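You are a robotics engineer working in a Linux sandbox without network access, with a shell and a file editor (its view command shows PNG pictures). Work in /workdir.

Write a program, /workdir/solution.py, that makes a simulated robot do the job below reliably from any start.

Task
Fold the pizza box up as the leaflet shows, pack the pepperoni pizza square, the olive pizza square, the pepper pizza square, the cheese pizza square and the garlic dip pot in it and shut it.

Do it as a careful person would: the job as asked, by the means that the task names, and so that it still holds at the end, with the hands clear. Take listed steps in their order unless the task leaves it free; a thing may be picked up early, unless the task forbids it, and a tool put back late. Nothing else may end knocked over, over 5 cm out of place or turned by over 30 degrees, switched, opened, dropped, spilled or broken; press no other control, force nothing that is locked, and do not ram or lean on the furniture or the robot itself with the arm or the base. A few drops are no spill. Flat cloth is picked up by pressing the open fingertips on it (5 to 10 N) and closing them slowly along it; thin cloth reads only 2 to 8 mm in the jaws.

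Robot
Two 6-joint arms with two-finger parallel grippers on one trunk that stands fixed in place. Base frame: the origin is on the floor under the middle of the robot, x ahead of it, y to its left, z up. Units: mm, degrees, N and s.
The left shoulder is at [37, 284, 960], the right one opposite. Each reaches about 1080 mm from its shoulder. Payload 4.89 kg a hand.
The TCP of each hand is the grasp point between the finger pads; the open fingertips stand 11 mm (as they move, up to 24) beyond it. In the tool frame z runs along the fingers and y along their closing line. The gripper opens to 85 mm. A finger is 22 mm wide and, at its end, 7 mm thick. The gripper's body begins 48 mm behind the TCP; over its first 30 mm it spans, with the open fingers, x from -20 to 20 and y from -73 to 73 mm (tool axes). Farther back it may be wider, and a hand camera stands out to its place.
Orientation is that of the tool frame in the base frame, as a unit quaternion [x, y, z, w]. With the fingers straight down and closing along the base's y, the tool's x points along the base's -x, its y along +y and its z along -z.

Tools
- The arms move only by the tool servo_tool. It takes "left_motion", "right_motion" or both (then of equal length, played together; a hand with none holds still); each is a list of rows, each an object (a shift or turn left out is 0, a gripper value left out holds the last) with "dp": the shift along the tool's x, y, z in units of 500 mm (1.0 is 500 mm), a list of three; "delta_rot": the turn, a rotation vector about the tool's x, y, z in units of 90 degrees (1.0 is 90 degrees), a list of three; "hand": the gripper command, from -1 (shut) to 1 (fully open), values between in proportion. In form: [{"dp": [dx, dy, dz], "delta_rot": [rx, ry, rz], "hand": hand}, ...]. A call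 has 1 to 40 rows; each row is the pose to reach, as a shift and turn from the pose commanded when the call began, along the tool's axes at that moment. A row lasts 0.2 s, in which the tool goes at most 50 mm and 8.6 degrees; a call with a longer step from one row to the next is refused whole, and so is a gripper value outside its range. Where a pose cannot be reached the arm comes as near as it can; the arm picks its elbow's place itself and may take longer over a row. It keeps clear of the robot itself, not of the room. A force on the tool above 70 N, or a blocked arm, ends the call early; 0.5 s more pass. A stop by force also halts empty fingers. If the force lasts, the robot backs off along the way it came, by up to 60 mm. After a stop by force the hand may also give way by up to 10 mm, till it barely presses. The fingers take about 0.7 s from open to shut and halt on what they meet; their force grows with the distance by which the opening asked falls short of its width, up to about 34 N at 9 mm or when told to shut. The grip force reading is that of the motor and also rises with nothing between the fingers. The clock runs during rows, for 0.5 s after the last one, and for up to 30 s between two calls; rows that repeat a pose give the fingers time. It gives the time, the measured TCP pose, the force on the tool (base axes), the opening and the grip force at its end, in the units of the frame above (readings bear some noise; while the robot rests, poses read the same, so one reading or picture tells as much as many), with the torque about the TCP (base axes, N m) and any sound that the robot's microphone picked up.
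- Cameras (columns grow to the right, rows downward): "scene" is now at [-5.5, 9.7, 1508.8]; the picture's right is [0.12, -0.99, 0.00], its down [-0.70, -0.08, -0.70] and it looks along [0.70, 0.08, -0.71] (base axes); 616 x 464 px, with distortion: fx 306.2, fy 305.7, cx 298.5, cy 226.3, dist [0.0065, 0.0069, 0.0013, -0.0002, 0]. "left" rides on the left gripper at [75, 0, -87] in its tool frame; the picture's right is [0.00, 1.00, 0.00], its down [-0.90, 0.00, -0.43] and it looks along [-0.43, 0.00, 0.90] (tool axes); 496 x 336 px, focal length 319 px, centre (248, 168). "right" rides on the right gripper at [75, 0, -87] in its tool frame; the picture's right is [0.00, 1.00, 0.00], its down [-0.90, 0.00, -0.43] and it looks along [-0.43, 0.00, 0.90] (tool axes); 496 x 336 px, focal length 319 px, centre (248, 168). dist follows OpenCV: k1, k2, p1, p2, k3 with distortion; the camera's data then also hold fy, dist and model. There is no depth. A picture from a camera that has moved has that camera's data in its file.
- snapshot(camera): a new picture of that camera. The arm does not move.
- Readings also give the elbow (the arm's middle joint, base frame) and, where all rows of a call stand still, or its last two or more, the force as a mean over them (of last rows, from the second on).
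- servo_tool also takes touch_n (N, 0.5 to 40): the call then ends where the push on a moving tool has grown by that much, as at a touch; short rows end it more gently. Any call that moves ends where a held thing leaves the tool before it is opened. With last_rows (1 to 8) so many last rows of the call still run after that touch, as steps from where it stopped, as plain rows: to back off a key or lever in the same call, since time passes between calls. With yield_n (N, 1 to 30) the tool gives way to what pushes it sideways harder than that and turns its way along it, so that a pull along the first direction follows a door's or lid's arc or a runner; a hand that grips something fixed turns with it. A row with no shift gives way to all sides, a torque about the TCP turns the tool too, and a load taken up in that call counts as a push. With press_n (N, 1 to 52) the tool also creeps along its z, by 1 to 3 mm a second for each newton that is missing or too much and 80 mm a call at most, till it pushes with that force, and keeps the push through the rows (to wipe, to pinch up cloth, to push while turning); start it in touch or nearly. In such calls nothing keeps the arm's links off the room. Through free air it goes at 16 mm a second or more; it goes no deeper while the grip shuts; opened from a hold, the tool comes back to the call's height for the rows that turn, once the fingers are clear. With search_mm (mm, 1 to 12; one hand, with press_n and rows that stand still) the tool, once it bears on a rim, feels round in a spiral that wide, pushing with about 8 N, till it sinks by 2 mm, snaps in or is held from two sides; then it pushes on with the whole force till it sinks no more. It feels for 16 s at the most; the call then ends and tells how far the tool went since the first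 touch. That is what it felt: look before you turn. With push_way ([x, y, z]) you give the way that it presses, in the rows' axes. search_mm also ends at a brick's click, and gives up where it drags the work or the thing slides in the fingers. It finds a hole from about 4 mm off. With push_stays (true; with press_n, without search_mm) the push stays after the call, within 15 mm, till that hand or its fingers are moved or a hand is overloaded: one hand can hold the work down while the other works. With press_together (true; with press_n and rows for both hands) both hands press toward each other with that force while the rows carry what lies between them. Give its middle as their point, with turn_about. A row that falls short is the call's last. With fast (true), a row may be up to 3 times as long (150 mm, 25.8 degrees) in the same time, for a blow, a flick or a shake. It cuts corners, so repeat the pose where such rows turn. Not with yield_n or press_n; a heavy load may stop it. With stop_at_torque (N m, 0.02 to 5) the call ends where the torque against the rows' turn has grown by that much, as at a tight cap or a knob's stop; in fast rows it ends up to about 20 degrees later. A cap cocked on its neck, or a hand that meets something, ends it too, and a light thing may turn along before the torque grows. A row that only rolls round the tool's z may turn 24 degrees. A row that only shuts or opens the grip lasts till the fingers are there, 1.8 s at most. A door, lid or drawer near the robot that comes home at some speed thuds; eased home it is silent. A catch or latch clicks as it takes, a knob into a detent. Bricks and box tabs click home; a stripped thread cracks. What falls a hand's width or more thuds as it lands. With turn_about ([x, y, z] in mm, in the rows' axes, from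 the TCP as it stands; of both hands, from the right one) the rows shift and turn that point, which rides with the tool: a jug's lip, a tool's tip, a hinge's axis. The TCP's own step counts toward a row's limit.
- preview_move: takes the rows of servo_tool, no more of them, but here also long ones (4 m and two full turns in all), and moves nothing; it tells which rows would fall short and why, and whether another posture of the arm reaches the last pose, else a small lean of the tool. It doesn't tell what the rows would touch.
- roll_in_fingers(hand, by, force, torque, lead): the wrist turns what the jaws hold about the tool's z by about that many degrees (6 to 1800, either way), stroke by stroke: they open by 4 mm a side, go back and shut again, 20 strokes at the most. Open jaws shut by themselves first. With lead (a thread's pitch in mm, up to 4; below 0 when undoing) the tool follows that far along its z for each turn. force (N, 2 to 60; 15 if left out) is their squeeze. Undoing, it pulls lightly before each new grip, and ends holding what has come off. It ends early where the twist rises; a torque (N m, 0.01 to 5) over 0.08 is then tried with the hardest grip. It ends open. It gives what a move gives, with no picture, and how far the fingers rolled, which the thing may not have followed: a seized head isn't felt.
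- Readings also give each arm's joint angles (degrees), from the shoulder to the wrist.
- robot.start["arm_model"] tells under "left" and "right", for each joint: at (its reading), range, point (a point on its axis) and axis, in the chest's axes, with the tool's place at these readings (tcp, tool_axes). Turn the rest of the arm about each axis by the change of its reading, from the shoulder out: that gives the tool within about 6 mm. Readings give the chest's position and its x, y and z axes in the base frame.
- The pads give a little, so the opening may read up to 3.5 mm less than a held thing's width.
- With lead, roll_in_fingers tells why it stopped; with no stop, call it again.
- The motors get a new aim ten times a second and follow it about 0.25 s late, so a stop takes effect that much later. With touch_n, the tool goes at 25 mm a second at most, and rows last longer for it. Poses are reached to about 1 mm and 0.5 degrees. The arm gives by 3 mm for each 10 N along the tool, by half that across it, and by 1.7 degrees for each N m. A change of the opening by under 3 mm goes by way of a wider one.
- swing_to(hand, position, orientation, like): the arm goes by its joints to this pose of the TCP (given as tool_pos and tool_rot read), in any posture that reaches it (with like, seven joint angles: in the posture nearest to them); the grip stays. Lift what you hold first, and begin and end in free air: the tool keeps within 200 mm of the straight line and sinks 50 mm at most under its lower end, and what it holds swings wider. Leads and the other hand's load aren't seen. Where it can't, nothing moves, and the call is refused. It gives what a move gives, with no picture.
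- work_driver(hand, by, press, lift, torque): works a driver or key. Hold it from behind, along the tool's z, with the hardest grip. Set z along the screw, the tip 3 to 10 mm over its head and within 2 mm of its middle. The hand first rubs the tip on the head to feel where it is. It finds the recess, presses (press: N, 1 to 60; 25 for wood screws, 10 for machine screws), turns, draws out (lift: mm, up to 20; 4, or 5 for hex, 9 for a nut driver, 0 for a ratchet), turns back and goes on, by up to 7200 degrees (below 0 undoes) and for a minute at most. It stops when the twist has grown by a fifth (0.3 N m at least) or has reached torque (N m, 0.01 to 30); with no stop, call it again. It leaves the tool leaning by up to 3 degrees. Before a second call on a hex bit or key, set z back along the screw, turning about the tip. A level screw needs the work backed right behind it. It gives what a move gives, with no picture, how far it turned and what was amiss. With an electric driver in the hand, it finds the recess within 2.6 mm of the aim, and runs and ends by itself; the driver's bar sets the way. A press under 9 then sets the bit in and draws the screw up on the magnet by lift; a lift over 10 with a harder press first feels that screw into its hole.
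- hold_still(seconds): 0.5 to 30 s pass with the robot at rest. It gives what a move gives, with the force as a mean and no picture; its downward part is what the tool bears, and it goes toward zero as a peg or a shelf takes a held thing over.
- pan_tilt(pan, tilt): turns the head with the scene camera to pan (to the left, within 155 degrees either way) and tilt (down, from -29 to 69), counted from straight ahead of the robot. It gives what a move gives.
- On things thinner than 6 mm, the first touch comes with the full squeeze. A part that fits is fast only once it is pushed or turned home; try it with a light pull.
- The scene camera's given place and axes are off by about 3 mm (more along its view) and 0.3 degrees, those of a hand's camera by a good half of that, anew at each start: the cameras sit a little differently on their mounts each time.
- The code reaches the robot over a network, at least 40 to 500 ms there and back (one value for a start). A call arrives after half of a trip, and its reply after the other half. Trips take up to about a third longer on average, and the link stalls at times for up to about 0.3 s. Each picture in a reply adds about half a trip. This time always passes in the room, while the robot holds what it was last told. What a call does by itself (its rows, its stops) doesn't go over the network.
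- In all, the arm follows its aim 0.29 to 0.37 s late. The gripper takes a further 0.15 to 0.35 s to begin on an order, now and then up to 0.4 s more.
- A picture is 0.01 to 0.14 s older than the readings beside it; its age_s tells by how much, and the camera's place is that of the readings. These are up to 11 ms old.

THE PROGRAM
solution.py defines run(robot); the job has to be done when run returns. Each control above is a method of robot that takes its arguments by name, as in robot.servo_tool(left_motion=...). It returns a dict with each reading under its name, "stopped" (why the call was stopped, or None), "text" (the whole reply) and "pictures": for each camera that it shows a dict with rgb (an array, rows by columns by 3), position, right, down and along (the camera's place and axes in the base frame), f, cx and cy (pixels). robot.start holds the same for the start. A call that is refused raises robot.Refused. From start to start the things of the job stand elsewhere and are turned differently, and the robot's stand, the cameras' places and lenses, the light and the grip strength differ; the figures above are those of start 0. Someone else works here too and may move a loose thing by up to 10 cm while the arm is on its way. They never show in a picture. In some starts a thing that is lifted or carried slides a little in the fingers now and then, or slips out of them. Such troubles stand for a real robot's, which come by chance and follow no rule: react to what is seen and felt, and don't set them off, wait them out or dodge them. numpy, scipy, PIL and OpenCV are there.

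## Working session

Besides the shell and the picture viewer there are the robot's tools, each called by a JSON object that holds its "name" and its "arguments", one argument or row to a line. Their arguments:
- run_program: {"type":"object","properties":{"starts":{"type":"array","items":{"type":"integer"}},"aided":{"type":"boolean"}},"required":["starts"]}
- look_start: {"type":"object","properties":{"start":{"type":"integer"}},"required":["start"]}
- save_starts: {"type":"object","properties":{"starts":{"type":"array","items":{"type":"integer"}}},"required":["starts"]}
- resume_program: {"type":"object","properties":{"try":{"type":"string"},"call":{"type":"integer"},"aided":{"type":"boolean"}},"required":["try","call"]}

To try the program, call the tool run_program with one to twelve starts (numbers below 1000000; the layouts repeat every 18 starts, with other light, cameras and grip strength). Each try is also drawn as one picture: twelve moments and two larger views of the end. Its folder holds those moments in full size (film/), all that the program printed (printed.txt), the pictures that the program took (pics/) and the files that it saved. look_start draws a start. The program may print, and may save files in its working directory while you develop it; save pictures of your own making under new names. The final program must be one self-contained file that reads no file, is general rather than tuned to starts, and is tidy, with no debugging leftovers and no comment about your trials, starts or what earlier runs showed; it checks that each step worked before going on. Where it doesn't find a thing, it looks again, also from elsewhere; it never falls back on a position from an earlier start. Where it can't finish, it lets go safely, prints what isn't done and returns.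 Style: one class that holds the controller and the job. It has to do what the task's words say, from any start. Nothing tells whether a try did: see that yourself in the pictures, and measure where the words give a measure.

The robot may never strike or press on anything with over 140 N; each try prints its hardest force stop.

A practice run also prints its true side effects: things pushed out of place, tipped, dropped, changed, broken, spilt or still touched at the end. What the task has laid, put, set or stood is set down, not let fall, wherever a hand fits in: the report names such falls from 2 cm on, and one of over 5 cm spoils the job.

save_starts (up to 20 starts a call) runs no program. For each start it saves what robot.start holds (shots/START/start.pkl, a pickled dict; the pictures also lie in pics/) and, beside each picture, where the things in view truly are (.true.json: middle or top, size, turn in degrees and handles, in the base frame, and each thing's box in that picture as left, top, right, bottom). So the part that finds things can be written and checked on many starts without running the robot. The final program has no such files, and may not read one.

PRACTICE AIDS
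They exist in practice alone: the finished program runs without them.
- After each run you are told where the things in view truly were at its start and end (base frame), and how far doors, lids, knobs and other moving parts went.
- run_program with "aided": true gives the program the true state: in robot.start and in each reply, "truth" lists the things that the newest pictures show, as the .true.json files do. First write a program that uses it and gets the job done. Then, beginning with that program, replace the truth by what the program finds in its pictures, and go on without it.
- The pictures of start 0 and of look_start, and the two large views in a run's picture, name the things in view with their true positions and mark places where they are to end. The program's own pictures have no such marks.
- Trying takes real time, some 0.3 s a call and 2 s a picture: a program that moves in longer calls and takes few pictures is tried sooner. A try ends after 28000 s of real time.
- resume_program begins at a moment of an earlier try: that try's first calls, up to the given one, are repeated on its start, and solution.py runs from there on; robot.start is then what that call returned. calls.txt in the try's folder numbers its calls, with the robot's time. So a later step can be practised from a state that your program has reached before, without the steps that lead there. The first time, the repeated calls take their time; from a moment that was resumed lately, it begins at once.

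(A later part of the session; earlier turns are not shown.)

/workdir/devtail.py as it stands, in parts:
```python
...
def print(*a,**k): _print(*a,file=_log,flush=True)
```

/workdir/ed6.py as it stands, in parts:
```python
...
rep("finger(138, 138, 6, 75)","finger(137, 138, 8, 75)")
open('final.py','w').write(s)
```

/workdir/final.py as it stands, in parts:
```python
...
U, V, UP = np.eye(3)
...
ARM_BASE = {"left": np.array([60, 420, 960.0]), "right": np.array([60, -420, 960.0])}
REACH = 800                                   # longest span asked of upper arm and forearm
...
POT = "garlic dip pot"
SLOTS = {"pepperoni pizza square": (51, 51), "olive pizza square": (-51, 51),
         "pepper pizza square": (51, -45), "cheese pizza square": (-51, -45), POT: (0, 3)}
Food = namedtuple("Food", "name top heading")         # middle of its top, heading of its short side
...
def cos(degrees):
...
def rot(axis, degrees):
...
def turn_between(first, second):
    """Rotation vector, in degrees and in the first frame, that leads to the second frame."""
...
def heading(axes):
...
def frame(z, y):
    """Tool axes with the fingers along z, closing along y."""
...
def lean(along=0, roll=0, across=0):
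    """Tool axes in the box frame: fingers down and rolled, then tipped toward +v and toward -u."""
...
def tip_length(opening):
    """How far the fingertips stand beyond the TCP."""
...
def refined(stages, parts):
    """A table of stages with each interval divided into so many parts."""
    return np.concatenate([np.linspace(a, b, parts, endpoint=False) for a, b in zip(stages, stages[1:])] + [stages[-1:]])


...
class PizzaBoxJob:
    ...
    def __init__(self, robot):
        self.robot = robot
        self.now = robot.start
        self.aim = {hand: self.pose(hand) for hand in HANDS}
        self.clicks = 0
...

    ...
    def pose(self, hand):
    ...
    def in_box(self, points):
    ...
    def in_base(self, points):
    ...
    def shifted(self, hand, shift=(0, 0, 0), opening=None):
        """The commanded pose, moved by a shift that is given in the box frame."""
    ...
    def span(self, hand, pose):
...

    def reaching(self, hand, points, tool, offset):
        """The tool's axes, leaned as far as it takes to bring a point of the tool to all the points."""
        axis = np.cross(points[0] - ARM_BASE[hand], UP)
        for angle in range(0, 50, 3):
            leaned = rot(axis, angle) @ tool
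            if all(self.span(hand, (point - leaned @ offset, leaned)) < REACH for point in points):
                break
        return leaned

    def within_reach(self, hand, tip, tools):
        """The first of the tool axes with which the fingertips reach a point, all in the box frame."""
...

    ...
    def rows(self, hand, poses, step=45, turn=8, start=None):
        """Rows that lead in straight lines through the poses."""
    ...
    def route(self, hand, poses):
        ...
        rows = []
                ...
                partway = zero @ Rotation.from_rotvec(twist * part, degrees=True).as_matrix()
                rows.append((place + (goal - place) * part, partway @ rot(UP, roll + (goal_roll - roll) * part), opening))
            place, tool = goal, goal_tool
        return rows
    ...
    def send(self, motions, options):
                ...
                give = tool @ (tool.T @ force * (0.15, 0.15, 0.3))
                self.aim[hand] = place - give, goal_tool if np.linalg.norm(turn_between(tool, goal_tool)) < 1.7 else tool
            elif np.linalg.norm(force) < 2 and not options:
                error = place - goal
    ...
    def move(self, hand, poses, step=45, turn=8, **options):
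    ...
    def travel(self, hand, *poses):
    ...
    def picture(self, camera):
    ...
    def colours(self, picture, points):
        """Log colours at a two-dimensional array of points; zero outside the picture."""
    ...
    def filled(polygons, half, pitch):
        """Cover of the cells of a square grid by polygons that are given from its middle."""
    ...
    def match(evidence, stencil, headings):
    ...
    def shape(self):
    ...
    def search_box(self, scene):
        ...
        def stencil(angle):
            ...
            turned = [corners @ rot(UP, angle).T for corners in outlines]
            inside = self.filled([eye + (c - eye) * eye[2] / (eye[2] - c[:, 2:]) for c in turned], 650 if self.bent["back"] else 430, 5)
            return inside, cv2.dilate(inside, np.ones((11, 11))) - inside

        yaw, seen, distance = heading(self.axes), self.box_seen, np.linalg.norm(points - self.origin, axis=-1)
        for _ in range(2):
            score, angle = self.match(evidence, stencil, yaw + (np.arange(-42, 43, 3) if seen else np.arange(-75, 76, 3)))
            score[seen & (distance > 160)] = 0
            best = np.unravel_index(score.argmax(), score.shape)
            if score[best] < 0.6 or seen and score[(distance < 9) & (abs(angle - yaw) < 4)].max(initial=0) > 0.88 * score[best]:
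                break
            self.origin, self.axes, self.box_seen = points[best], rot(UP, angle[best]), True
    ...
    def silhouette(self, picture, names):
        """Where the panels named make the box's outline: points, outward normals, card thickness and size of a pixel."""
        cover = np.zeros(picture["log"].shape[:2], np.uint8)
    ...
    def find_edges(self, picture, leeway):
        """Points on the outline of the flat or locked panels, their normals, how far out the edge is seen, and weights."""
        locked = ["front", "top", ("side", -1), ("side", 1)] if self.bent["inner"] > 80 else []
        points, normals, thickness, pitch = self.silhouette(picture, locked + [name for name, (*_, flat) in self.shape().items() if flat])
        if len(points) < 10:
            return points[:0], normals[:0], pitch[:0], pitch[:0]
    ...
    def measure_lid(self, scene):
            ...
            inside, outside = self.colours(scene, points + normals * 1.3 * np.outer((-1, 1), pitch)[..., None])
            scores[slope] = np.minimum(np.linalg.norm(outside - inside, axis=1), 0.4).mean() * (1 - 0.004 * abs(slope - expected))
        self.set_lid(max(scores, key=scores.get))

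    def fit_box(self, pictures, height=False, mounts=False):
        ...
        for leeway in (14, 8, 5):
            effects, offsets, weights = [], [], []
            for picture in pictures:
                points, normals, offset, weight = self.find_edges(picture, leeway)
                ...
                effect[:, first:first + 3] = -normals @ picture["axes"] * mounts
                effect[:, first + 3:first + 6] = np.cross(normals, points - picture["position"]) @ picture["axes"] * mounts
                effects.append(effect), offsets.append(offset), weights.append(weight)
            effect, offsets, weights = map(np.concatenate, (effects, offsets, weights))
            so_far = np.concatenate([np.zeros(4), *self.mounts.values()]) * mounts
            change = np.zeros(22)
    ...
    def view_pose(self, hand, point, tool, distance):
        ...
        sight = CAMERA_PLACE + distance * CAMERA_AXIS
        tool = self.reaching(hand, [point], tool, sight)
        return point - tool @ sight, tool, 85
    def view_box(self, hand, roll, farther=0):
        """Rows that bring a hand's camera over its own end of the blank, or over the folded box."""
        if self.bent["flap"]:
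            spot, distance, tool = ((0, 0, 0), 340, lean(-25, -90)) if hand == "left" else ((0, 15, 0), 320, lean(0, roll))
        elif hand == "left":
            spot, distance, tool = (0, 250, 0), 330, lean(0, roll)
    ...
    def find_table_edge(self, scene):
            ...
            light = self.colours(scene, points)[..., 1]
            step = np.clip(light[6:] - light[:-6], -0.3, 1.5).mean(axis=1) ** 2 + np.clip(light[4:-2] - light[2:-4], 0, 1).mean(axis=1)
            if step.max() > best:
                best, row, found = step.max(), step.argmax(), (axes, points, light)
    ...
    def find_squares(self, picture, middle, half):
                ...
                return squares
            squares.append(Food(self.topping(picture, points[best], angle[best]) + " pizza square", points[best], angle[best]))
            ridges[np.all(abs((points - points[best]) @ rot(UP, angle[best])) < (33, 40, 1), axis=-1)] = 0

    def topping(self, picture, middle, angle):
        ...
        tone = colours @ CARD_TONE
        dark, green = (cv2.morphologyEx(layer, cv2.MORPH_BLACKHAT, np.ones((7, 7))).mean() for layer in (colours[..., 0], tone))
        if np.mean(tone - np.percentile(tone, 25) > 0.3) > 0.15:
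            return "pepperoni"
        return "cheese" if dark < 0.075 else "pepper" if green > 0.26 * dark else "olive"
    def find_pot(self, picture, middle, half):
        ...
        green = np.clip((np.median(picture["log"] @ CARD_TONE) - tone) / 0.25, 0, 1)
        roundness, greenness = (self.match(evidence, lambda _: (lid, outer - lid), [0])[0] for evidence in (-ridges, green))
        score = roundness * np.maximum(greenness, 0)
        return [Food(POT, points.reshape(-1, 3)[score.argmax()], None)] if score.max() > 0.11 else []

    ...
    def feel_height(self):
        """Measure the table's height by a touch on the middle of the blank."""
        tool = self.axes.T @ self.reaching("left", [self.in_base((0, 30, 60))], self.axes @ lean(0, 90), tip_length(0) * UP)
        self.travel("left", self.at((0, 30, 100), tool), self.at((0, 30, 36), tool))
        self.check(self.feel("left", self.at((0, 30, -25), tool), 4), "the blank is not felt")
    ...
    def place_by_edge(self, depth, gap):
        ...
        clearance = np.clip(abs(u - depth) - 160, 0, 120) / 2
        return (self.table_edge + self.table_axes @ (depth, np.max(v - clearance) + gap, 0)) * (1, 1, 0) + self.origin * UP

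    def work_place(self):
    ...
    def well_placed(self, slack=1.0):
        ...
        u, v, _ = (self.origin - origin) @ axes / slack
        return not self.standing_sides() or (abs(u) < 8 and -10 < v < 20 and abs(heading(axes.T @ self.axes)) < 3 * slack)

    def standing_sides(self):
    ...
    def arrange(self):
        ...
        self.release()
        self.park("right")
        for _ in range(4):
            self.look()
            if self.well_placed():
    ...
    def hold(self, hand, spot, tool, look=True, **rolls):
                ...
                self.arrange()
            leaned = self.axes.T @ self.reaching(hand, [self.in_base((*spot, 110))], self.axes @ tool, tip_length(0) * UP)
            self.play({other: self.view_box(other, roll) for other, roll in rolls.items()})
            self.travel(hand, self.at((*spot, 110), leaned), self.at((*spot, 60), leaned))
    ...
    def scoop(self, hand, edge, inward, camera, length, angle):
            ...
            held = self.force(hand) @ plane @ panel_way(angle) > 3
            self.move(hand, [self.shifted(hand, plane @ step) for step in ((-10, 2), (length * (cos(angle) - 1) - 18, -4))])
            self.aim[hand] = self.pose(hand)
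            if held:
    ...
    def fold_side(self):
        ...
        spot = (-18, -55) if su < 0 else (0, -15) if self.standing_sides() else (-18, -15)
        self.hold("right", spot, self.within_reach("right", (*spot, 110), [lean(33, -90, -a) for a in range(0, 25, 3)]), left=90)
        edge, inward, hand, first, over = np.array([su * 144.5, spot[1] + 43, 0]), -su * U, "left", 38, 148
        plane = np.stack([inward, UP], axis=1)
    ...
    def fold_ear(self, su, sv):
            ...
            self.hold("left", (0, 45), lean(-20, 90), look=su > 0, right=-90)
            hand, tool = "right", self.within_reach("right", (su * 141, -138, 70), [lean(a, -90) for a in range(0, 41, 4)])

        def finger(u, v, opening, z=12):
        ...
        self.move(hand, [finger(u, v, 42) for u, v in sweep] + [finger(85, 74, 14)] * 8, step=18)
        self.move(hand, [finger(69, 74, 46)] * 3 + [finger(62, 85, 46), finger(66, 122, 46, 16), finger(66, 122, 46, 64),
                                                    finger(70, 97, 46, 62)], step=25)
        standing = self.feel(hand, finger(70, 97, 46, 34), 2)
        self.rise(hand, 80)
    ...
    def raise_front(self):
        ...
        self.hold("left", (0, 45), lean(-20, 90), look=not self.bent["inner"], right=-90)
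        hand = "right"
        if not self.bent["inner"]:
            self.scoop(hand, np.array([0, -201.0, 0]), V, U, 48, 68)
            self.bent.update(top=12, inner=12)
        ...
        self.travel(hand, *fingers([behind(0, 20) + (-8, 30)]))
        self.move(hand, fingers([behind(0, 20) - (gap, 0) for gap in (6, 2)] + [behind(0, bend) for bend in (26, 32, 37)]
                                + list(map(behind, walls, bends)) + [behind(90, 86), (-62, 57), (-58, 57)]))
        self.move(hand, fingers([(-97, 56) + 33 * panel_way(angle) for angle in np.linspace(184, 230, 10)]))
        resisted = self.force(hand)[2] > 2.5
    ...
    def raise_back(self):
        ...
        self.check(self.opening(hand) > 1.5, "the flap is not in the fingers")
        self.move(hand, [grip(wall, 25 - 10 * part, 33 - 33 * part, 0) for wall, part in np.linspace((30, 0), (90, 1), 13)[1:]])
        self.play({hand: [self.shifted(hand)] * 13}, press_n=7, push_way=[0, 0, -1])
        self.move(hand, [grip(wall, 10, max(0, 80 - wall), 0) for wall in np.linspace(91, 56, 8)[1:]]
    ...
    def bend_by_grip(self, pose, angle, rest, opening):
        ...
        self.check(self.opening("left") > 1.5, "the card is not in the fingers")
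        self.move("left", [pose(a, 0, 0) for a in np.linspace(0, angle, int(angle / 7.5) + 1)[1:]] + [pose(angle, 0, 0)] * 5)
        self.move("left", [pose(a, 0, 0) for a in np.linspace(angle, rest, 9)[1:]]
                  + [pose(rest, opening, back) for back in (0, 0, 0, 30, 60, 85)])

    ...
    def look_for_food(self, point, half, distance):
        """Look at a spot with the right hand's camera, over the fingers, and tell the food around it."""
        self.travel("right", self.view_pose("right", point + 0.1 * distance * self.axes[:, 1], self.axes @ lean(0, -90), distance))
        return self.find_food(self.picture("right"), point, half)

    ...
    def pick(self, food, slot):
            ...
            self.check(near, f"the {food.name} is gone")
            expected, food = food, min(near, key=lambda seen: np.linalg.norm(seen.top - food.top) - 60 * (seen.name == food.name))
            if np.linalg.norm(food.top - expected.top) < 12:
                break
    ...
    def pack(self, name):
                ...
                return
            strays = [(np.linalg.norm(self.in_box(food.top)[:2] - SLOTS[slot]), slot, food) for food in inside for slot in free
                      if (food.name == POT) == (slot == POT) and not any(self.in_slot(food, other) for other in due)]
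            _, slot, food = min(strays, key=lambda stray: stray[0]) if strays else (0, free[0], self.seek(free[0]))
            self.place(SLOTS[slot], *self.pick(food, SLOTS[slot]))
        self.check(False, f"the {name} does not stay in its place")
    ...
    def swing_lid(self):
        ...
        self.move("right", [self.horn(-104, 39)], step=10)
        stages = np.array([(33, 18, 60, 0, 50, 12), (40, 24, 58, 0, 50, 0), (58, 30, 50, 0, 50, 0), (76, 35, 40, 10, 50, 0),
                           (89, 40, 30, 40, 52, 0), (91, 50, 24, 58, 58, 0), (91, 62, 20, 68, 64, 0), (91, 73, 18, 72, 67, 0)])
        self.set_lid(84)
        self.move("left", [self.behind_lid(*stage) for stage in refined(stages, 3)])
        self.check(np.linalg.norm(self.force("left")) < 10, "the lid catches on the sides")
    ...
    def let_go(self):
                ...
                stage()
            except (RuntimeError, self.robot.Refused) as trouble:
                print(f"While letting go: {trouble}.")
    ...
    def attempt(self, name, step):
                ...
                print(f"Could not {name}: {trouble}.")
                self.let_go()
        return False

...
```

```bash
cd /workdir; cat > ed7.py <<'EOF'
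s=open('final_v4.py').read()
def rep(a,b):
    global s
    assert s.count(a)==1,(s.count(a),a)
    s=s.replace(a,b)
rep('''    return np.concatenate([np.linspace(a, b, parts, endpoint=False) for a, b in zip(stages, stages[1:])] + [stages[-1:]])
''','''    intervals = [np.linspace(a, b, parts, endpoint=False) for a, b in zip(stages, stages[1:])]
    return np.concatenate(intervals + [stages[-1:]])
''')
rep('''                rows.append((place + (goal - place) * part, partway @ rot(UP, roll + (goal_roll - roll) * part), opening))
''','''                rolled = partway @ rot(UP, roll + (goal_roll - roll) * part)
                rows.append((place + (goal - place) * part, rolled, opening))
''')
rep('''                self.aim[hand] = place - give, goal_tool if np.linalg.norm(turn_between(tool, goal_tool)) < 1.7 else tool
''','''                turned = np.linalg.norm(turn_between(tool, goal_tool)) < 1.7
                self.aim[hand] = place - give, goal_tool if turned else tool
''')
rep('''            inside = self.filled([eye + (c - eye) * eye[2] / (eye[2] - c[:, 2:]) for c in turned], 650 if self.bent["back"] else 430, 5)
''','''            on_table = [eye + (corners - eye) * eye[2] / (eye[2] - corners[:, 2:]) for corners in turned]
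            inside = self.filled(on_table, 650 if self.bent["back"] else 430, 5)
''')
rep('''        for _ in range(2):
            score, angle = self.match(evidence, stencil, yaw + (np.arange(-42, 43, 3) if seen else np.arange(-75, 76, 3)))
''','''        headings = yaw + (np.arange(-42, 43, 3) if seen else np.arange(-75, 76, 3))
        for _ in range(2):
            score, angle = self.match(evidence, stencil, headings)
''')
rep('''            if score[best] < 0.6 or seen and score[(distance < 9) & (abs(angle - yaw) < 4)].max(initial=0) > 0.88 * score[best]:
''','''            known_score = score[seen & (distance < 9) & (abs(angle - yaw) < 4)].max(initial=0)
            if score[best] < 0.6 or known_score > 0.88 * score[best]:
''')
rep('''"""Where the panels named make the box's outline: points, outward normals, card thickness and size of a pixel."""''',
    '''"""Where the panels named make the box's outline: points, outward normals, card thickness and pixel size."""''')
rep('''"""Points on the outline of the flat or locked panels, their normals, how far out the edge is seen, and weights."""''',
    '''"""Points on the outline of flat or locked panels, their normals, how far out the edge is seen, weights."""''')
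rep('''        points, normals, thickness, pitch = self.silhouette(picture, locked + [name for name, (*_, flat) in self.shape().items() if flat])
''','''        lying = [name for name, (*_, flat) in self.shape().items() if flat]
        points, normals, thickness, pitch = self.silhouette(picture, locked + lying)
''')
rep('''            scores[slope] = np.minimum(np.linalg.norm(outside - inside, axis=1), 0.4).mean() * (1 - 0.004 * abs(slope - expected))
''','''            contrast = np.minimum(np.linalg.norm(outside - inside, axis=1), 0.4).mean()
            scores[slope] = contrast * (1 - 0.004 * abs(slope - expected))
''')
rep('''                effect[:, first + 3:first + 6] = np.cross(normals, points - picture["position"]) @ picture["axes"] * mounts
                effects.append(effect), offsets.append(offset), weights.append(weight)
            effect, offsets, weights = map(np.concatenate, (effects, offsets, weights))
''','''                sights = points - picture["position"]
                effect[:, first + 3:first + 6] = np.cross(normals, sights) @ picture["axes"] * mounts
                edges.append((effect, offset, weight))
            effect, offsets, weights = map(np.concatenate, zip(*edges))
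''')
rep('''            effects, offsets, weights = [], [], []
''','''            edges = []
''')
rep('''        if self.bent["flap"]:
            spot, distance, tool = ((0, 0, 0), 340, lean(-25, -90)) if hand == "left" else ((0, 15, 0), 320, lean(0, roll))
''','''        if self.bent["flap"] and hand == "left":
            spot, distance, tool = (0, 0, 0), 340, lean(-25, -90)
        elif self.bent["flap"]:
            spot, distance, tool = (0, 15, 0), 320, lean(0, roll)
''')
rep('''            step = np.clip(light[6:] - light[:-6], -0.3, 1.5).mean(axis=1) ** 2 + np.clip(light[4:-2] - light[2:-4], 0, 1).mean(axis=1)
''','''            step = (np.clip(light[6:] - light[:-6], -0.3, 1.5).mean(axis=1) ** 2
                    + np.clip(light[4:-2] - light[2:-4], 0, 1).mean(axis=1))
''')
rep('''            squares.append(Food(self.topping(picture, points[best], angle[best]) + " pizza square", points[best], angle[best]))
            ridges[np.all(abs((points - points[best]) @ rot(UP, angle[best])) < (33, 40, 1), axis=-1)] = 0
''','''            top, angle = points[best], angle[best]
            squares.append(Food(self.topping(picture, top, angle) + " pizza square", top, angle))
            ridges[np.all(abs((points - top) @ rot(UP, angle)) < (33, 40, 1), axis=-1)] = 0
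''')
rep('''        dark, green = (cv2.morphologyEx(layer, cv2.MORPH_BLACKHAT, np.ones((7, 7))).mean() for layer in (colours[..., 0], tone))
''','''        dark, green = (cv2.morphologyEx(layer, cv2.MORPH_BLACKHAT, np.ones((7, 7))).mean()
                       for layer in (colours[..., 0], tone))
''')
rep('''        roundness, greenness = (self.match(evidence, lambda _: (lid, outer - lid), [0])[0] for evidence in (-ridges, green))
''','''        roundness, greenness = (self.match(evidence, lambda _: (lid, outer - lid), [0])[0]
                                for evidence in (-ridges, green))
''')
rep('''    def within_reach(self, hand, tip, tools):''','''    def leaned(self, hand, tip, tool):
        """The tool's axes, leaned as far as it takes for the shut fingertips to reach a point, all in the box frame."""
        return self.axes.T @ self.reaching(hand, self.in_base(tip), self.axes @ tool, tip_length(0) * UP)

    def within_reach(self, hand, tip, tools):''')
rep('''    def reaching(self, hand, points, tool, offset):
        """The tool's axes, leaned as far as it takes to bring a point of the tool to all the points."""
        axis = np.cross(points[0] - ARM_BASE[hand], UP)
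''','''    def reaching(self, hand, point, tool, offset):
        """The tool's axes, leaned as far as it takes to bring the tool's point at that offset to a point."""
        axis = np.cross(point - ARM_BASE[hand], UP)
''')
rep('''            if all(self.span(hand, (point - leaned @ offset, leaned)) < REACH for point in points):
''','''            if self.span(hand, (point - leaned @ offset, leaned)) < REACH:
''')
rep('''self.reaching(hand, [point], tool, sight)''','''self.reaching(hand, point, tool, sight)''')
rep('''        tool = self.axes.T @ self.reaching("left", [self.in_base((0, 30, 60))], self.axes @ lean(0, 90), tip_length(0) * UP)
''','''        tool = self.leaned("left", (0, 30, 60), lean(0, 90))
''')
rep('''            leaned = self.axes.T @ self.reaching(hand, [self.in_base((*spot, 110))], self.axes @ tool, tip_length(0) * UP)
''','''            leaned = self.leaned(hand, (*spot, 110), tool)
''')
rep('''        return (self.table_edge + self.table_axes @ (depth, np.max(v - clearance) + gap, 0)) * (1, 1, 0) + self.origin * UP
''','''        place = self.table_edge + self.table_axes @ (depth, np.max(v - clearance) + gap, 0)
        return place * (1, 1, 0) + self.origin * UP
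''')
rep('''        return not self.standing_sides() or (abs(u) < 8 and -10 < v < 20 and abs(heading(axes.T @ self.axes)) < 3 * slack)
''','''        askew = heading(axes.T @ self.axes) / slack
        return not self.standing_sides() or (abs(u) < 8 and -10 < v < 20 and abs(askew) < 3)
''')
rep('''            self.move(hand, [self.shifted(hand, plane @ step) for step in ((-10, 2), (length * (cos(angle) - 1) - 18, -4))])
''','''            away = (-10, 2), (length * (cos(angle) - 1) - 18, -4)
            self.move(hand, [self.shifted(hand, plane @ step) for step in away])
''')
rep('''        self.hold("right", spot, self.within_reach("right", (*spot, 110), [lean(33, -90, -a) for a in range(0, 25, 3)]), left=90)
''','''        tool = self.within_reach("right", (*spot, 110), [lean(33, -90, -a) for a in range(0, 25, 3)])
        self.hold("right", spot, tool, left=90)
''')
rep('''            hand, tool = "right", self.within_reach("right", (su * 141, -138, 70), [lean(a, -90) for a in range(0, 41, 4)])
''','''            hand = "right"
            tool = self.within_reach(hand, (su * 141, -138, 70), [lean(a, -90) for a in range(0, 41, 4)])
''')
rep('''        self.move(hand, [finger(69, 74, 46)] * 3 + [finger(62, 85, 46), finger(66, 122, 46, 16), finger(66, 122, 46, 64),
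                                                    finger(70, 97, 46, 62)], step=25)
''','''        way_out = [(69, 74, 12)] * 3 + [(62, 85, 12), (66, 122, 16), (66, 122, 64), (70, 97, 62)]
        self.move(hand, [finger(u, v, 46, z) for u, v, z in way_out], step=25)
''')
rep('''        self.move(hand, fingers([behind(0, 20) - (gap, 0) for gap in (6, 2)] + [behind(0, bend) for bend in (26, 32, 37)]
''','''        self.move(hand, fingers([behind(0, 20) - (gap, 0) for gap in (6, 2)]
                                + [behind(0, bend) for bend in (26, 32, 37)]
''')
rep('''        self.move(hand, [grip(wall, 25 - 10 * part, 33 - 33 * part, 0) for wall, part in np.linspace((30, 0), (90, 1), 13)[1:]])
''','''        self.move(hand, [grip(*stage, 0) for stage in np.linspace((30, 25, 33), (90, 15, 0), 13)[1:]])
''')
rep('''        self.move("left", [pose(a, 0, 0) for a in np.linspace(0, angle, int(angle / 7.5) + 1)[1:]] + [pose(angle, 0, 0)] * 5)
''','''        self.move("left", [pose(a, 0, 0) for a in np.linspace(0, angle, int(angle / 7.5) + 1)[1:]]
                  + [pose(angle, 0, 0)] * 5)
''')
rep('''        self.travel("right", self.view_pose("right", point + 0.1 * distance * self.axes[:, 1], self.axes @ lean(0, -90), distance))
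''','''        beside = point + 0.1 * distance * self.axes[:, 1]
        self.travel("right", self.view_pose("right", beside, self.axes @ lean(0, -90), distance))
''')
rep('''            expected, food = food, min(near, key=lambda seen: np.linalg.norm(seen.top - food.top) - 60 * (seen.name == food.name))
''','''            expected = food
            food = min(near, key=lambda seen: np.linalg.norm(seen.top - food.top) - 60 * (seen.name == food.name))
''')
rep('''            strays = [(np.linalg.norm(self.in_box(food.top)[:2] - SLOTS[slot]), slot, food) for food in inside for slot in free
                      if (food.name == POT) == (slot == POT) and not any(self.in_slot(food, other) for other in due)]
''','''            strays = [(np.linalg.norm(self.in_box(food.top)[:2] - SLOTS[slot]), slot, food)
                      for food in inside for slot in free
                      if (food.name == POT) == (slot == POT) and not any(self.in_slot(food, other) for other in due)]
''')
rep('''        stages = np.array([(33, 18, 60, 0, 50, 12), (40, 24, 58, 0, 50, 0), (58, 30, 50, 0, 50, 0), (76, 35, 40, 10, 50, 0),
                           (89, 40, 30, 40, 52, 0), (91, 50, 24, 58, 58, 0), (91, 62, 20, 68, 64, 0), (91, 73, 18, 72, 67, 0)])
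''','''        stages = np.array([(33, 18, 60, 0, 50, 12), (40, 24, 58, 0, 50, 0), (58, 30, 50, 0, 50, 0),
                           (76, 35, 40, 10, 50, 0), (89, 40, 30, 40, 52, 0), (91, 50, 24, 58, 58, 0),
                           (91, 62, 20, 68, 64, 0), (91, 73, 18, 72, 67, 0)])
''')
# any failure of a step ends in letting go
rep('''        self.now = robot.start
''','''        self.troubles = (RuntimeError, ValueError, cv2.error, robot.Refused)
        self.now = robot.start
''')
s=s.replace('except (RuntimeError, self.robot.Refused) as trouble','except self.troubles as trouble')
rep('''            self.park("right")
            self.park("left")
            print("The box is folded''','''            self.let_go()
            print("The box is folded''')
open('final.py','w').write(s)
EOF
python3 ed7.py && awk 'length>120{print FNR": "$0}' final.py; python3 -c "import final"; cat dry.py | head -50; cat off.py
```

```text
# kinematic dry run: reach, joint 7 and hand-to-hand distance for each layout
from off import *
import final,sys
L=pickle.load(open('layouts.pkl','rb'))
class Dry(PizzaBoxJob):
    def __init__(s,i):
        super().__init__(R(i)); s.now=dict(s.now); l=L[i]; b=l['box']
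        s.origin=np.array([*b['centre'][:2],740.]); s.axes=rot(UP,b['yaw']); s.table_edge=l['edge']; s.table_axes=l['axes']
        s.find_tray(s.picture('scene')); s.t=0; s.stat={}; s.step=''; s.robot.hold_still=lambda **k:0
        s.things={n:Food(n,np.array(l['T'][n]['centre'])+8*UP,l['T'][n]['yaw']) for n in SLOTS}
    def check(s,c,t): pass
    def look_round(s): s.locate(left=0,right=0); s.locate(left=90,right=-90)
    def picture(s,c): return super().picture(c) if not hasattr(s,'t') else None
    def search_box(s,p): return True
    def find_food(s,p,m,half,raised=0): return [] if raised else [f for f in s.things.values() if abs(f.top-m)[:2].max()<half]
    def pick(s,food,slot): s.held=food; return super().pick(food,slot)
    def place(s,slot,*a):
        super().place(slot,*a); s.things[s.held.name]=Food(s.held.name,s.in_base((*slot,22)),heading(s.axes))
    def locate(s,**rolls): s.play({h:s.view_box(h,r) for h,r in rolls.items()}); s.t+=1.5; return [0,0]
    def force(s,h): return np.array([0,0,25. if h==s.holder else 0])
    def feel(s,h,pose,n):
        p=pose[0].copy(); z=s.in_box(p+tip_length(pose[2] or 0)*pose[1][:,2])[2]
        if z<3: p[2]+=3-z
        s.t+=np.linalg.norm(p-s.aim[h][0])/20-.2; s.move(h,[(p,*pose[1:])]); return z<3
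    def scoop(s,h,edge,inw,cam,L,a):
        s.travel(h,s.pad_pose(edge,inw,cam,-8,75),s.pad_pose(edge,inw,cam,-8,0)); s.t+=16; return 0
    def engage(s,*a,**k): s.t+=5; return 0
    def send(s,m,o):
        n=len(next(iter(m.values()))); s.t+=.2*n+.75
        for k in range(n):
            for h,rows in m.items():
                p,Rr,w=rows[k]; p0,R0=s.aim[h]
                assert np.linalg.norm(p-p0)<=50 and np.linalg.norm(turn_between(R0,Rr))<=8.6
                s.aim[h]=(p,Rr); s.now[h+'_tool_pos']=p; s.now[h+'_tool_rot']=Rotation.from_matrix(Rr).as_quat()
                if w is not None: s.now[h+'_width']=w
                sp,z=s.wrist(h,p,Rr); st=s.stat.setdefault(s.step,[0,0,999,999,'',999,''])
                f=sys._getframe(1)
                while f.f_code.co_name in('play','move','travel','feel'): f=f.f_back
                if sp>st[0]: st[0]=sp; st[4]=f'{h[0]}:{f.f_code.co_name}:{f.f_lineno}'
                st[1]=max(st[1],abs(heading(z.T@Rr)))
                jt=p-242.1*Rr[:,2]; w1=jt-100*np.cross(Rr[:,2],z[:,1])*np.sign(1); lk=np.cross(Rr[:,2],z[:,1]); w1=min(jt[2],(jt-100*lk)[2])-740
                if w1<st[5]: st[5]=w1; st[6]=f'{h[0]}:{f.f_code.co_name}:{f.f_lineno}'
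                cam=s.in_box(p+Rr@[100,0,-78])[2]; st[3]=min(st[3],cam)
            pts=[np.array([[0,0,20],[0,0,-30],[0,40,-65],[0,-40,-65],[0,0,-110],[70,0,-95],[0,0,-170],[0,0,-242]])@s.aim[h][1].T+s.aim[h][0] for h in HANDS]
            r=np.array([12,22,25,25,40,30,45,55])
            st[2]=min(st[2],(np.linalg.norm(pts[0][:,None]-pts[1],axis=-1)-r[:,None]-r).min())
        s.now.update(stopped=None,text='')
if __name__=='__main__':
  for i in map(int,sys.argv[1:]) if sys.argv[1:] else range(18):
    j=Dry(i); out=[]
import pickle,json,glob,sys,time,numpy as np,cv2,collections,os
from final import *
np.set_printoptions(precision=1,suppress=True,linewidth=200)
class R:
    def __init__(s,i=0): s.start=pickle.load(open(f'shots/{i}/start.pkl','rb'))
    def snapshot(s,camera): return s.start
def loadp(f,raw=False):
    d=pickle.load(open(f,'rb')); p=d['pic']
    p['log']=np.log(cv2.GaussianBlur(p['rgb'].astype(np.float32),(0,0),.7)+4)
    if raw:
        m=d['state']['mounts'][p['camera']]
        p['axes']=p['axes']@Rotation.from_rotvec(m[3:]).as_matrix().T; p['position']=p['position']-p['axes']@m[:3]
    return p,d['state'],d['truth']
def job(state=None):
    j=PizzaBoxJob(R())
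    for k,v in (state or {}).items(): setattr(j,k,v)
    return j
```

```bash
cd /workdir; timeout 500 python3 dry.py 3 4 12 2>&1 | tail -12 | cut -c1-250; cp final.py final_v5.py; cp final.py solution.py
```

```text
Traceback (most recent call last):
  File "/workdir/dry.py", line 50, in <module>
    j=Dry(i); out=[]
  File "/workdir/dry.py", line 7, in __init__
    super().__init__(R(i)); s.now=dict(s.now); l=L[i]; b=l['box']
    ~~~~~~~~~~~~~~~~^^^^^^
  File "/workdir/final.py", line 99, in __init__
    self.troubles = (RuntimeError, ValueError, cv2.error, robot.Refused)
                                                          ^^^^^^^^^^^^^
AttributeError: 'R' object has no attribute 'Refused'
```

```bash
cd /workdir; sed -i 's/^class R:$/class R:\n    Refused=KeyboardInterrupt/' off.py; timeout 500 python3 dry.py 3 4 12 2>&1 | tail -12 | cut -c1-250
```

```text
3 [695.3 209.6] -0 [702.3 136.7] 8 t=676 
    8: span 723 r:lock_front:929 j7 153 gap 82 cam 124 wrist 112 r:lock_front:931
4 [674.3 263.8] -44 [665.2 205.8] 8 t=668
12 [683.8 269.4] -45 [678.1 216. ] 8 t=689 
    9: span 808 l:scoop:26 j7 143 gap 85 cam 85 wrist 168 r:press:301
```

{"name": "run_program", "arguments": {
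  "starts": [111,114,115,116,118,119,108,109,110,112,113,120]
}}

```text
start 111: the program ran to its end; ended at 687 s after 333 calls; force stops 0; side effects: none; picture: runs/049_start111/film.png
truly, at the start (base frame, mm): pizza box middle [806.0, 244.0, 741.0], turned 15.0 degrees; pepperoni pizza square middle [886.0, -174.0, 754.0], turned 107.0 degrees; pizza box inside top [805.0, 246.0, 743.0], turned 15.0 degrees; olive pizza square middle [864.0, -89.0, 754.0], turned 102.0 degrees; pepper pizza square middle [789.0, -198.0, 754.0], turned 100.0 degrees; cheese pizza square middle [767.0, -113.0, 754.0], turned 106.0 degrees; garlic dip pot middle [684.0, -179.0, 754.0], turned 104.0 degrees; pizza box left side middle [689.0, 214.0, 741.0], turned to 0.0 degrees (shut 90.0, open 0.0); pizza box left front ear middle [721.0, 91.0, 741.0], turned to -0.0 degrees (shut 90.0, open 0.0); pizza box left back ear middle [658.0, 335.0, 741.0], turned to 0.0 degrees (shut 90.0, open 0.0); pizza box front wall middle [837.0, 123.0, 741.0], turned to -0.0 degrees (shut 90.0, open 0.0); pizza box back wall middle [774.0, 366.0, 741.0], turned to -0.0 degrees (shut 90.0, open 0.0); pizza box wall top middle [844.0, 96.0, 741.0], turned to -0.0 degrees (shut 90.0, open 0.0); pizza box left lid wing middle [635.0, 458.0, 741.0], turned to 0.0 degrees (shut 90.0, open 0.0); pizza box inner wall middle [851.0, 70.0, 741.0], turned to 0.0 degrees (shut 90.0, open 0.0); baking tray middle [781.0, -155.0, 744.0], turned 104.0 degrees
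truly, at the end (base frame, mm): pizza box middle [699.0, 128.0, 741.0], turned 7.0 degrees; pepperoni pizza square middle [741.0, 187.0, 753.0], turned -173.0 degrees; pizza box inside top [698.0, 130.0, 743.0], turned 7.0 degrees; olive pizza square middle [642.0, 172.0, 753.0], turned -173.0 degrees; pepper pizza square middle [754.0, 88.0, 753.0], turned -174.0 degrees; cheese pizza square middle [654.0, 76.0, 753.0], turned -172.0 degrees; garlic dip pot middle [697.0, 132.0, 753.0], turned 90.0 degrees; pizza box left back ear middle [617.0, 217.0, 766.0], turned to 89.7 degrees (shut 90.0, open 0.0); pizza box back wall middle [686.0, 230.0, 766.0], turned to 87.6 degrees (shut 90.0, open 0.0)
truly, parts that move: pizza box left side turns from 90 (shut) to 0 (open) degrees: 0 at the start, 0 to 144.7 on the way, 89.6 at the end; pizza box left front ear turns from 90 (shut) to 0 (open) degrees: -0 at the start, -23.4 to 164.1 on the way, 89.6 at the end; pizza box left back ear turns from 90 (shut) to 0 (open) degrees: 0 at the start, -23.4 to 165.2 on the way, 89.7 at the end; pizza box front wall turns from 90 (shut) to 0 (open) degrees: -0 at the start, -0.2 to 92.7 on the way, 89.4 at the end; pizza box back wall turns from 90 (shut) to 0 (open) degrees: -0 at the start, -0 to 90.5 on the way, 87.6 at the end; pizza box wall top turns from 90 (shut) to 0 (open) degrees: -0 at the start, -0 to 85.2 on the way, 84.5 at the end; pizza box left lid wing turns from 90 (shut) to 0 (open) degrees: 0 at the start, 0 to 172 on the way, 96 at the end; pizza box inner wall turns from 90 (shut) to 0 (open) degrees: 0 at the start, 0 to 121.9 on the way, 94.6 at the end
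The box is folded, packed and shut.

start 114: the program ran to its end; ended at 675 s after 333 calls; force stops 0; side effects: none; picture: runs/049_start114/film.png
truly, at the start (base frame, mm): pizza box middle [739.0, 264.0, 741.0], turned 5.0 degrees; pepperoni pizza square middle [716.0, -57.0, 754.0], turned -100.0 degrees; pizza box inside top [739.0, 265.0, 743.0], turned 5.0 degrees; olive pizza square middle [696.0, -143.0, 754.0], turned -105.0 degrees; pepper pizza square middle [814.0, -79.0, 754.0], turned -107.0 degrees; cheese pizza square middle [794.0, -165.0, 754.0], turned -101.0 degrees; garlic dip pot middle [898.0, -144.0, 754.0], turned -103.0 degrees; pizza box left side middle [619.0, 252.0, 741.0], turned to 0.0 degrees (shut 90.0, open 0.0); pizza box left front ear middle [631.0, 126.0, 741.0], turned to -0.0 degrees (shut 90.0, open 0.0); pizza box left back ear middle [608.0, 377.0, 741.0], turned to 0.0 degrees (shut 90.0, open 0.0); pizza box front wall middle [751.0, 138.0, 741.0], turned to -0.0 degrees (shut 90.0, open 0.0); pizza box back wall middle [728.0, 389.0, 741.0], turned to -0.0 degrees (shut 90.0, open 0.0); pizza box wall top middle [753.0, 111.0, 741.0], turned to -0.0 degrees (shut 90.0, open 0.0); pizza box inner wall middle [756.0, 84.0, 741.0], turned to 0.0 degrees (shut 90.0, open 0.0); pizza box left lid wing middle [606.0, 502.0, 741.0], turned to 0.0 degrees (shut 90.0, open 0.0); baking tray middle [801.0, -121.0, 744.0], turned -103.0 degrees
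truly, at the end (base frame, mm): pizza box middle [699.0, 170.0, 741.0], turned 8.0 degrees; pepperoni pizza square middle [744.0, 226.0, 753.0], turned 7.0 degrees; pizza box inside top [699.0, 171.0, 743.0], turned 8.0 degrees; olive pizza square middle [643.0, 213.0, 753.0], turned 8.0 degrees; pepper pizza square middle [757.0, 134.0, 753.0], turned 8.0 degrees; cheese pizza square middle [655.0, 118.0, 753.0], turned 9.0 degrees; garlic dip pot middle [698.0, 175.0, 753.0], turned -112.0 degrees; pizza box left back ear middle [616.0, 257.0, 766.0], turned to 89.6 degrees (shut 90.0, open 0.0); pizza box back wall middle [685.0, 271.0, 766.0], turned to 87.5 degrees (shut 90.0, open 0.0); pizza box left lid wing middle [608.0, 161.0, 767.0], turned to 92.7 degrees (shut 90.0, open 0.0); pizza box left side middle [603.0, 156.0, 766.0], turned to 89.6 degrees (shut 90.0, open 0.0); pizza box lid middle [698.0, 177.0, 786.0], turned to 94.4 degrees (shut 90.0, open 0.0); pizza box right back ear middle [754.0, 277.0, 766.0], turned to 89.6 degrees (shut 90.0, open 0.0)
truly, parts that move: pizza box left side turns from 90 (shut) to 0 (open) degrees: 0 at the start, 0 to 144.8 on the way, 89.6 at the end; pizza box left front ear turns from 90 (shut) to 0 (open) degrees: -0 at the start, -23.6 to 164.5 on the way, 89.6 at the end; pizza box left back ear turns from 90 (shut) to 0 (open) degrees: 0 at the start, -23.6 to 161.8 on the way, 89.6 at the end; pizza box front wall turns from 90 (shut) to 0 (open) degrees: -0 at the start, -0.2 to 93.2 on the way, 89.5 at the end; pizza box back wall turns from 90 (shut) to 0 (open) degrees: -0 at the start, -0 to 90.5 on the way, 87.5 at the end; pizza box wall top turns from 90 (shut) to 0 (open) degrees: -0 at the start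, -0 to 85.8 on the way, 85.5 at the end; pizza box inner wall turns from 90 (shut) to 0 (open) degrees: 0 at the start, 0 to 127.9 on the way, 94.9 at the end; pizza box left lid wing turns from 90 (shut) to 0 (open) degrees: 0 at the start, 0 to 168.7 on the way, 92.7 at the end
The box is folded, packed and shut.

start 115: the program ran to its end; ended at 670 s after 334 calls; force stops 0; side effects: none; picture: runs/049_start115/film.png
truly, at the start (base frame, mm): pizza box middle [740.0, 178.0, 741.0], turned 5.0 degrees; pepperoni pizza square middle [740.0, -124.0, 754.0], turned -89.0 degrees; pizza box inside top [739.0, 180.0, 743.0], turned 5.0 degrees; olive pizza square middle [738.0, -212.0, 754.0], turned -94.0 degrees; pepper pizza square middle [840.0, -127.0, 754.0], turned -96.0 degrees; cheese pizza square middle [837.0, -215.0, 754.0], turned -90.0 degrees; garlic dip pot middle [936.0, -174.0, 754.0], turned -92.0 degrees; pizza box left side middle [619.0, 168.0, 741.0], turned to 0.0 degrees (shut 90.0, open 0.0); pizza box left back ear middle [609.0, 293.0, 741.0], turned to 0.0 degrees (shut 90.0, open 0.0); pizza box left front ear middle [630.0, 41.0, 741.0], turned to -0.0 degrees (shut 90.0, open 0.0); pizza box back wall middle [729.0, 303.0, 741.0], turned to -0.0 degrees (shut 90.0, open 0.0); pizza box front wall middle [750.0, 53.0, 741.0], turned to -0.0 degrees (shut 90.0, open 0.0); pizza box wall top middle [752.0, 25.0, 741.0], turned to 0.0 degrees (shut 90.0, open 0.0); pizza box left lid wing middle [608.0, 417.0, 741.0], turned to 0.0 degrees (shut 90.0, open 0.0); pizza box inner wall middle [755.0, -1.0, 741.0], turned to 0.0 degrees (shut 90.0, open 0.0); pizza box lid middle [719.0, 423.0, 741.0],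 turned to 0.0 degrees (shut 90.0, open 0.0)
truly, at the end (base frame, mm): pizza box middle [701.0, 99.0, 741.0], turned 7.0 degrees; pepperoni pizza square middle [745.0, 157.0, 753.0], turned 8.0 degrees; pizza box inside top [700.0, 101.0, 743.0], turned 7.0 degrees; olive pizza square middle [645.0, 143.0, 753.0], turned 8.0 degrees; pepper pizza square middle [758.0, 62.0, 753.0], turned 7.0 degrees; cheese pizza square middle [656.0, 48.0, 753.0], turned 8.0 degrees; garlic dip pot middle [700.0, 103.0, 753.0], turned -96.0 degrees; pizza box left back ear middle [619.0, 188.0, 766.0], turned to 89.6 degrees (shut 90.0, open 0.0); pizza box back wall middle [687.0, 201.0, 766.0], turned to 87.5 degrees (shut 90.0, open 0.0)
truly, parts that move: pizza box left side turns from 90 (shut) to 0 (open) degrees: 0 at the start, 0 to 145.1 on the way, 89.6 at the end; pizza box left back ear turns from 90 (shut) to 0 (open) degrees: 0 at the start, -24.5 to 162.1 on the way, 89.6 at the end; pizza box left front ear turns from 90 (shut) to 0 (open) degrees: -0 at the start, -24.5 to 163 on the way, 89.6 at the end; pizza box back wall turns from 90 (shut) to 0 (open) degrees: -0 at the start, -0 to 90.5 on the way, 87.5 at the end; pizza box front wall turns from 90 (shut) to 0 (open) degrees: -0 at the start, -0.2 to 93 on the way, 89.4 at the end; pizza box wall top turns from 90 (shut) to 0 (open) degrees: 0 at the start, 0 to 85.8 on the way, 85.3 at the end; pizza box left lid wing turns from 90 (shut) to 0 (open) degrees: 0 at the start, -0.4 to 172 on the way, 95.9 at the end; pizza box inner wall turns from 90 (shut) to 0 (open) degrees: 0 at the start, 0 to 125.7 on the way, 93.9 at the end
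The box is folded, packed and shut.

start 116: the program ran to its end; ended at 775 s after 335 calls; force stops 0; side effects: none; picture: runs/049_start116/film.png
truly, at the start (base frame, mm): pizza box middle [755.0, 176.0, 741.0], turned 23.0 degrees; pepperoni pizza square middle [692.0, -109.0, 754.0], turned -89.0 degrees; pizza box inside top [754.0, 178.0, 743.0], turned 23.0 degrees; olive pizza square middle [690.0, -197.0, 754.0], turned -94.0 degrees; pepper pizza square middle [792.0, -112.0, 754.0], turned -96.0 degrees; cheese pizza square middle [790.0, -200.0, 754.0], turned -90.0 degrees; garlic dip pot middle [888.0, -159.0, 754.0], turned -92.0 degrees; pizza box left back ear middle [595.0, 244.0, 741.0], turned to 0.0 degrees (shut 90.0, open 0.0); baking tray middle [788.0, -156.0, 744.0], turned -92.0 degrees; pizza box left lid wing middle [555.0, 363.0, 741.0], turned to 0.0 degrees (shut 90.0, open 0.0); pizza box left side middle [644.0, 129.0, 741.0], turned to 0.0 degrees (shut 90.0, open 0.0); pizza box back wall middle [705.0, 292.0, 741.0], turned to -0.0 degrees (shut 90.0, open 0.0); pizza box lid middle [658.0, 403.0, 741.0], turned to -0.0 degrees (shut 90.0, open 0.0); pizza box left front ear middle [694.0, 12.0, 741.0], turned to -0.0 degrees (shut 90.0, open 0.0); pizza box lid flap middle [613.0, 510.0, 741.0], turned to 0.0 degrees (shut 90.0, open 0.0)
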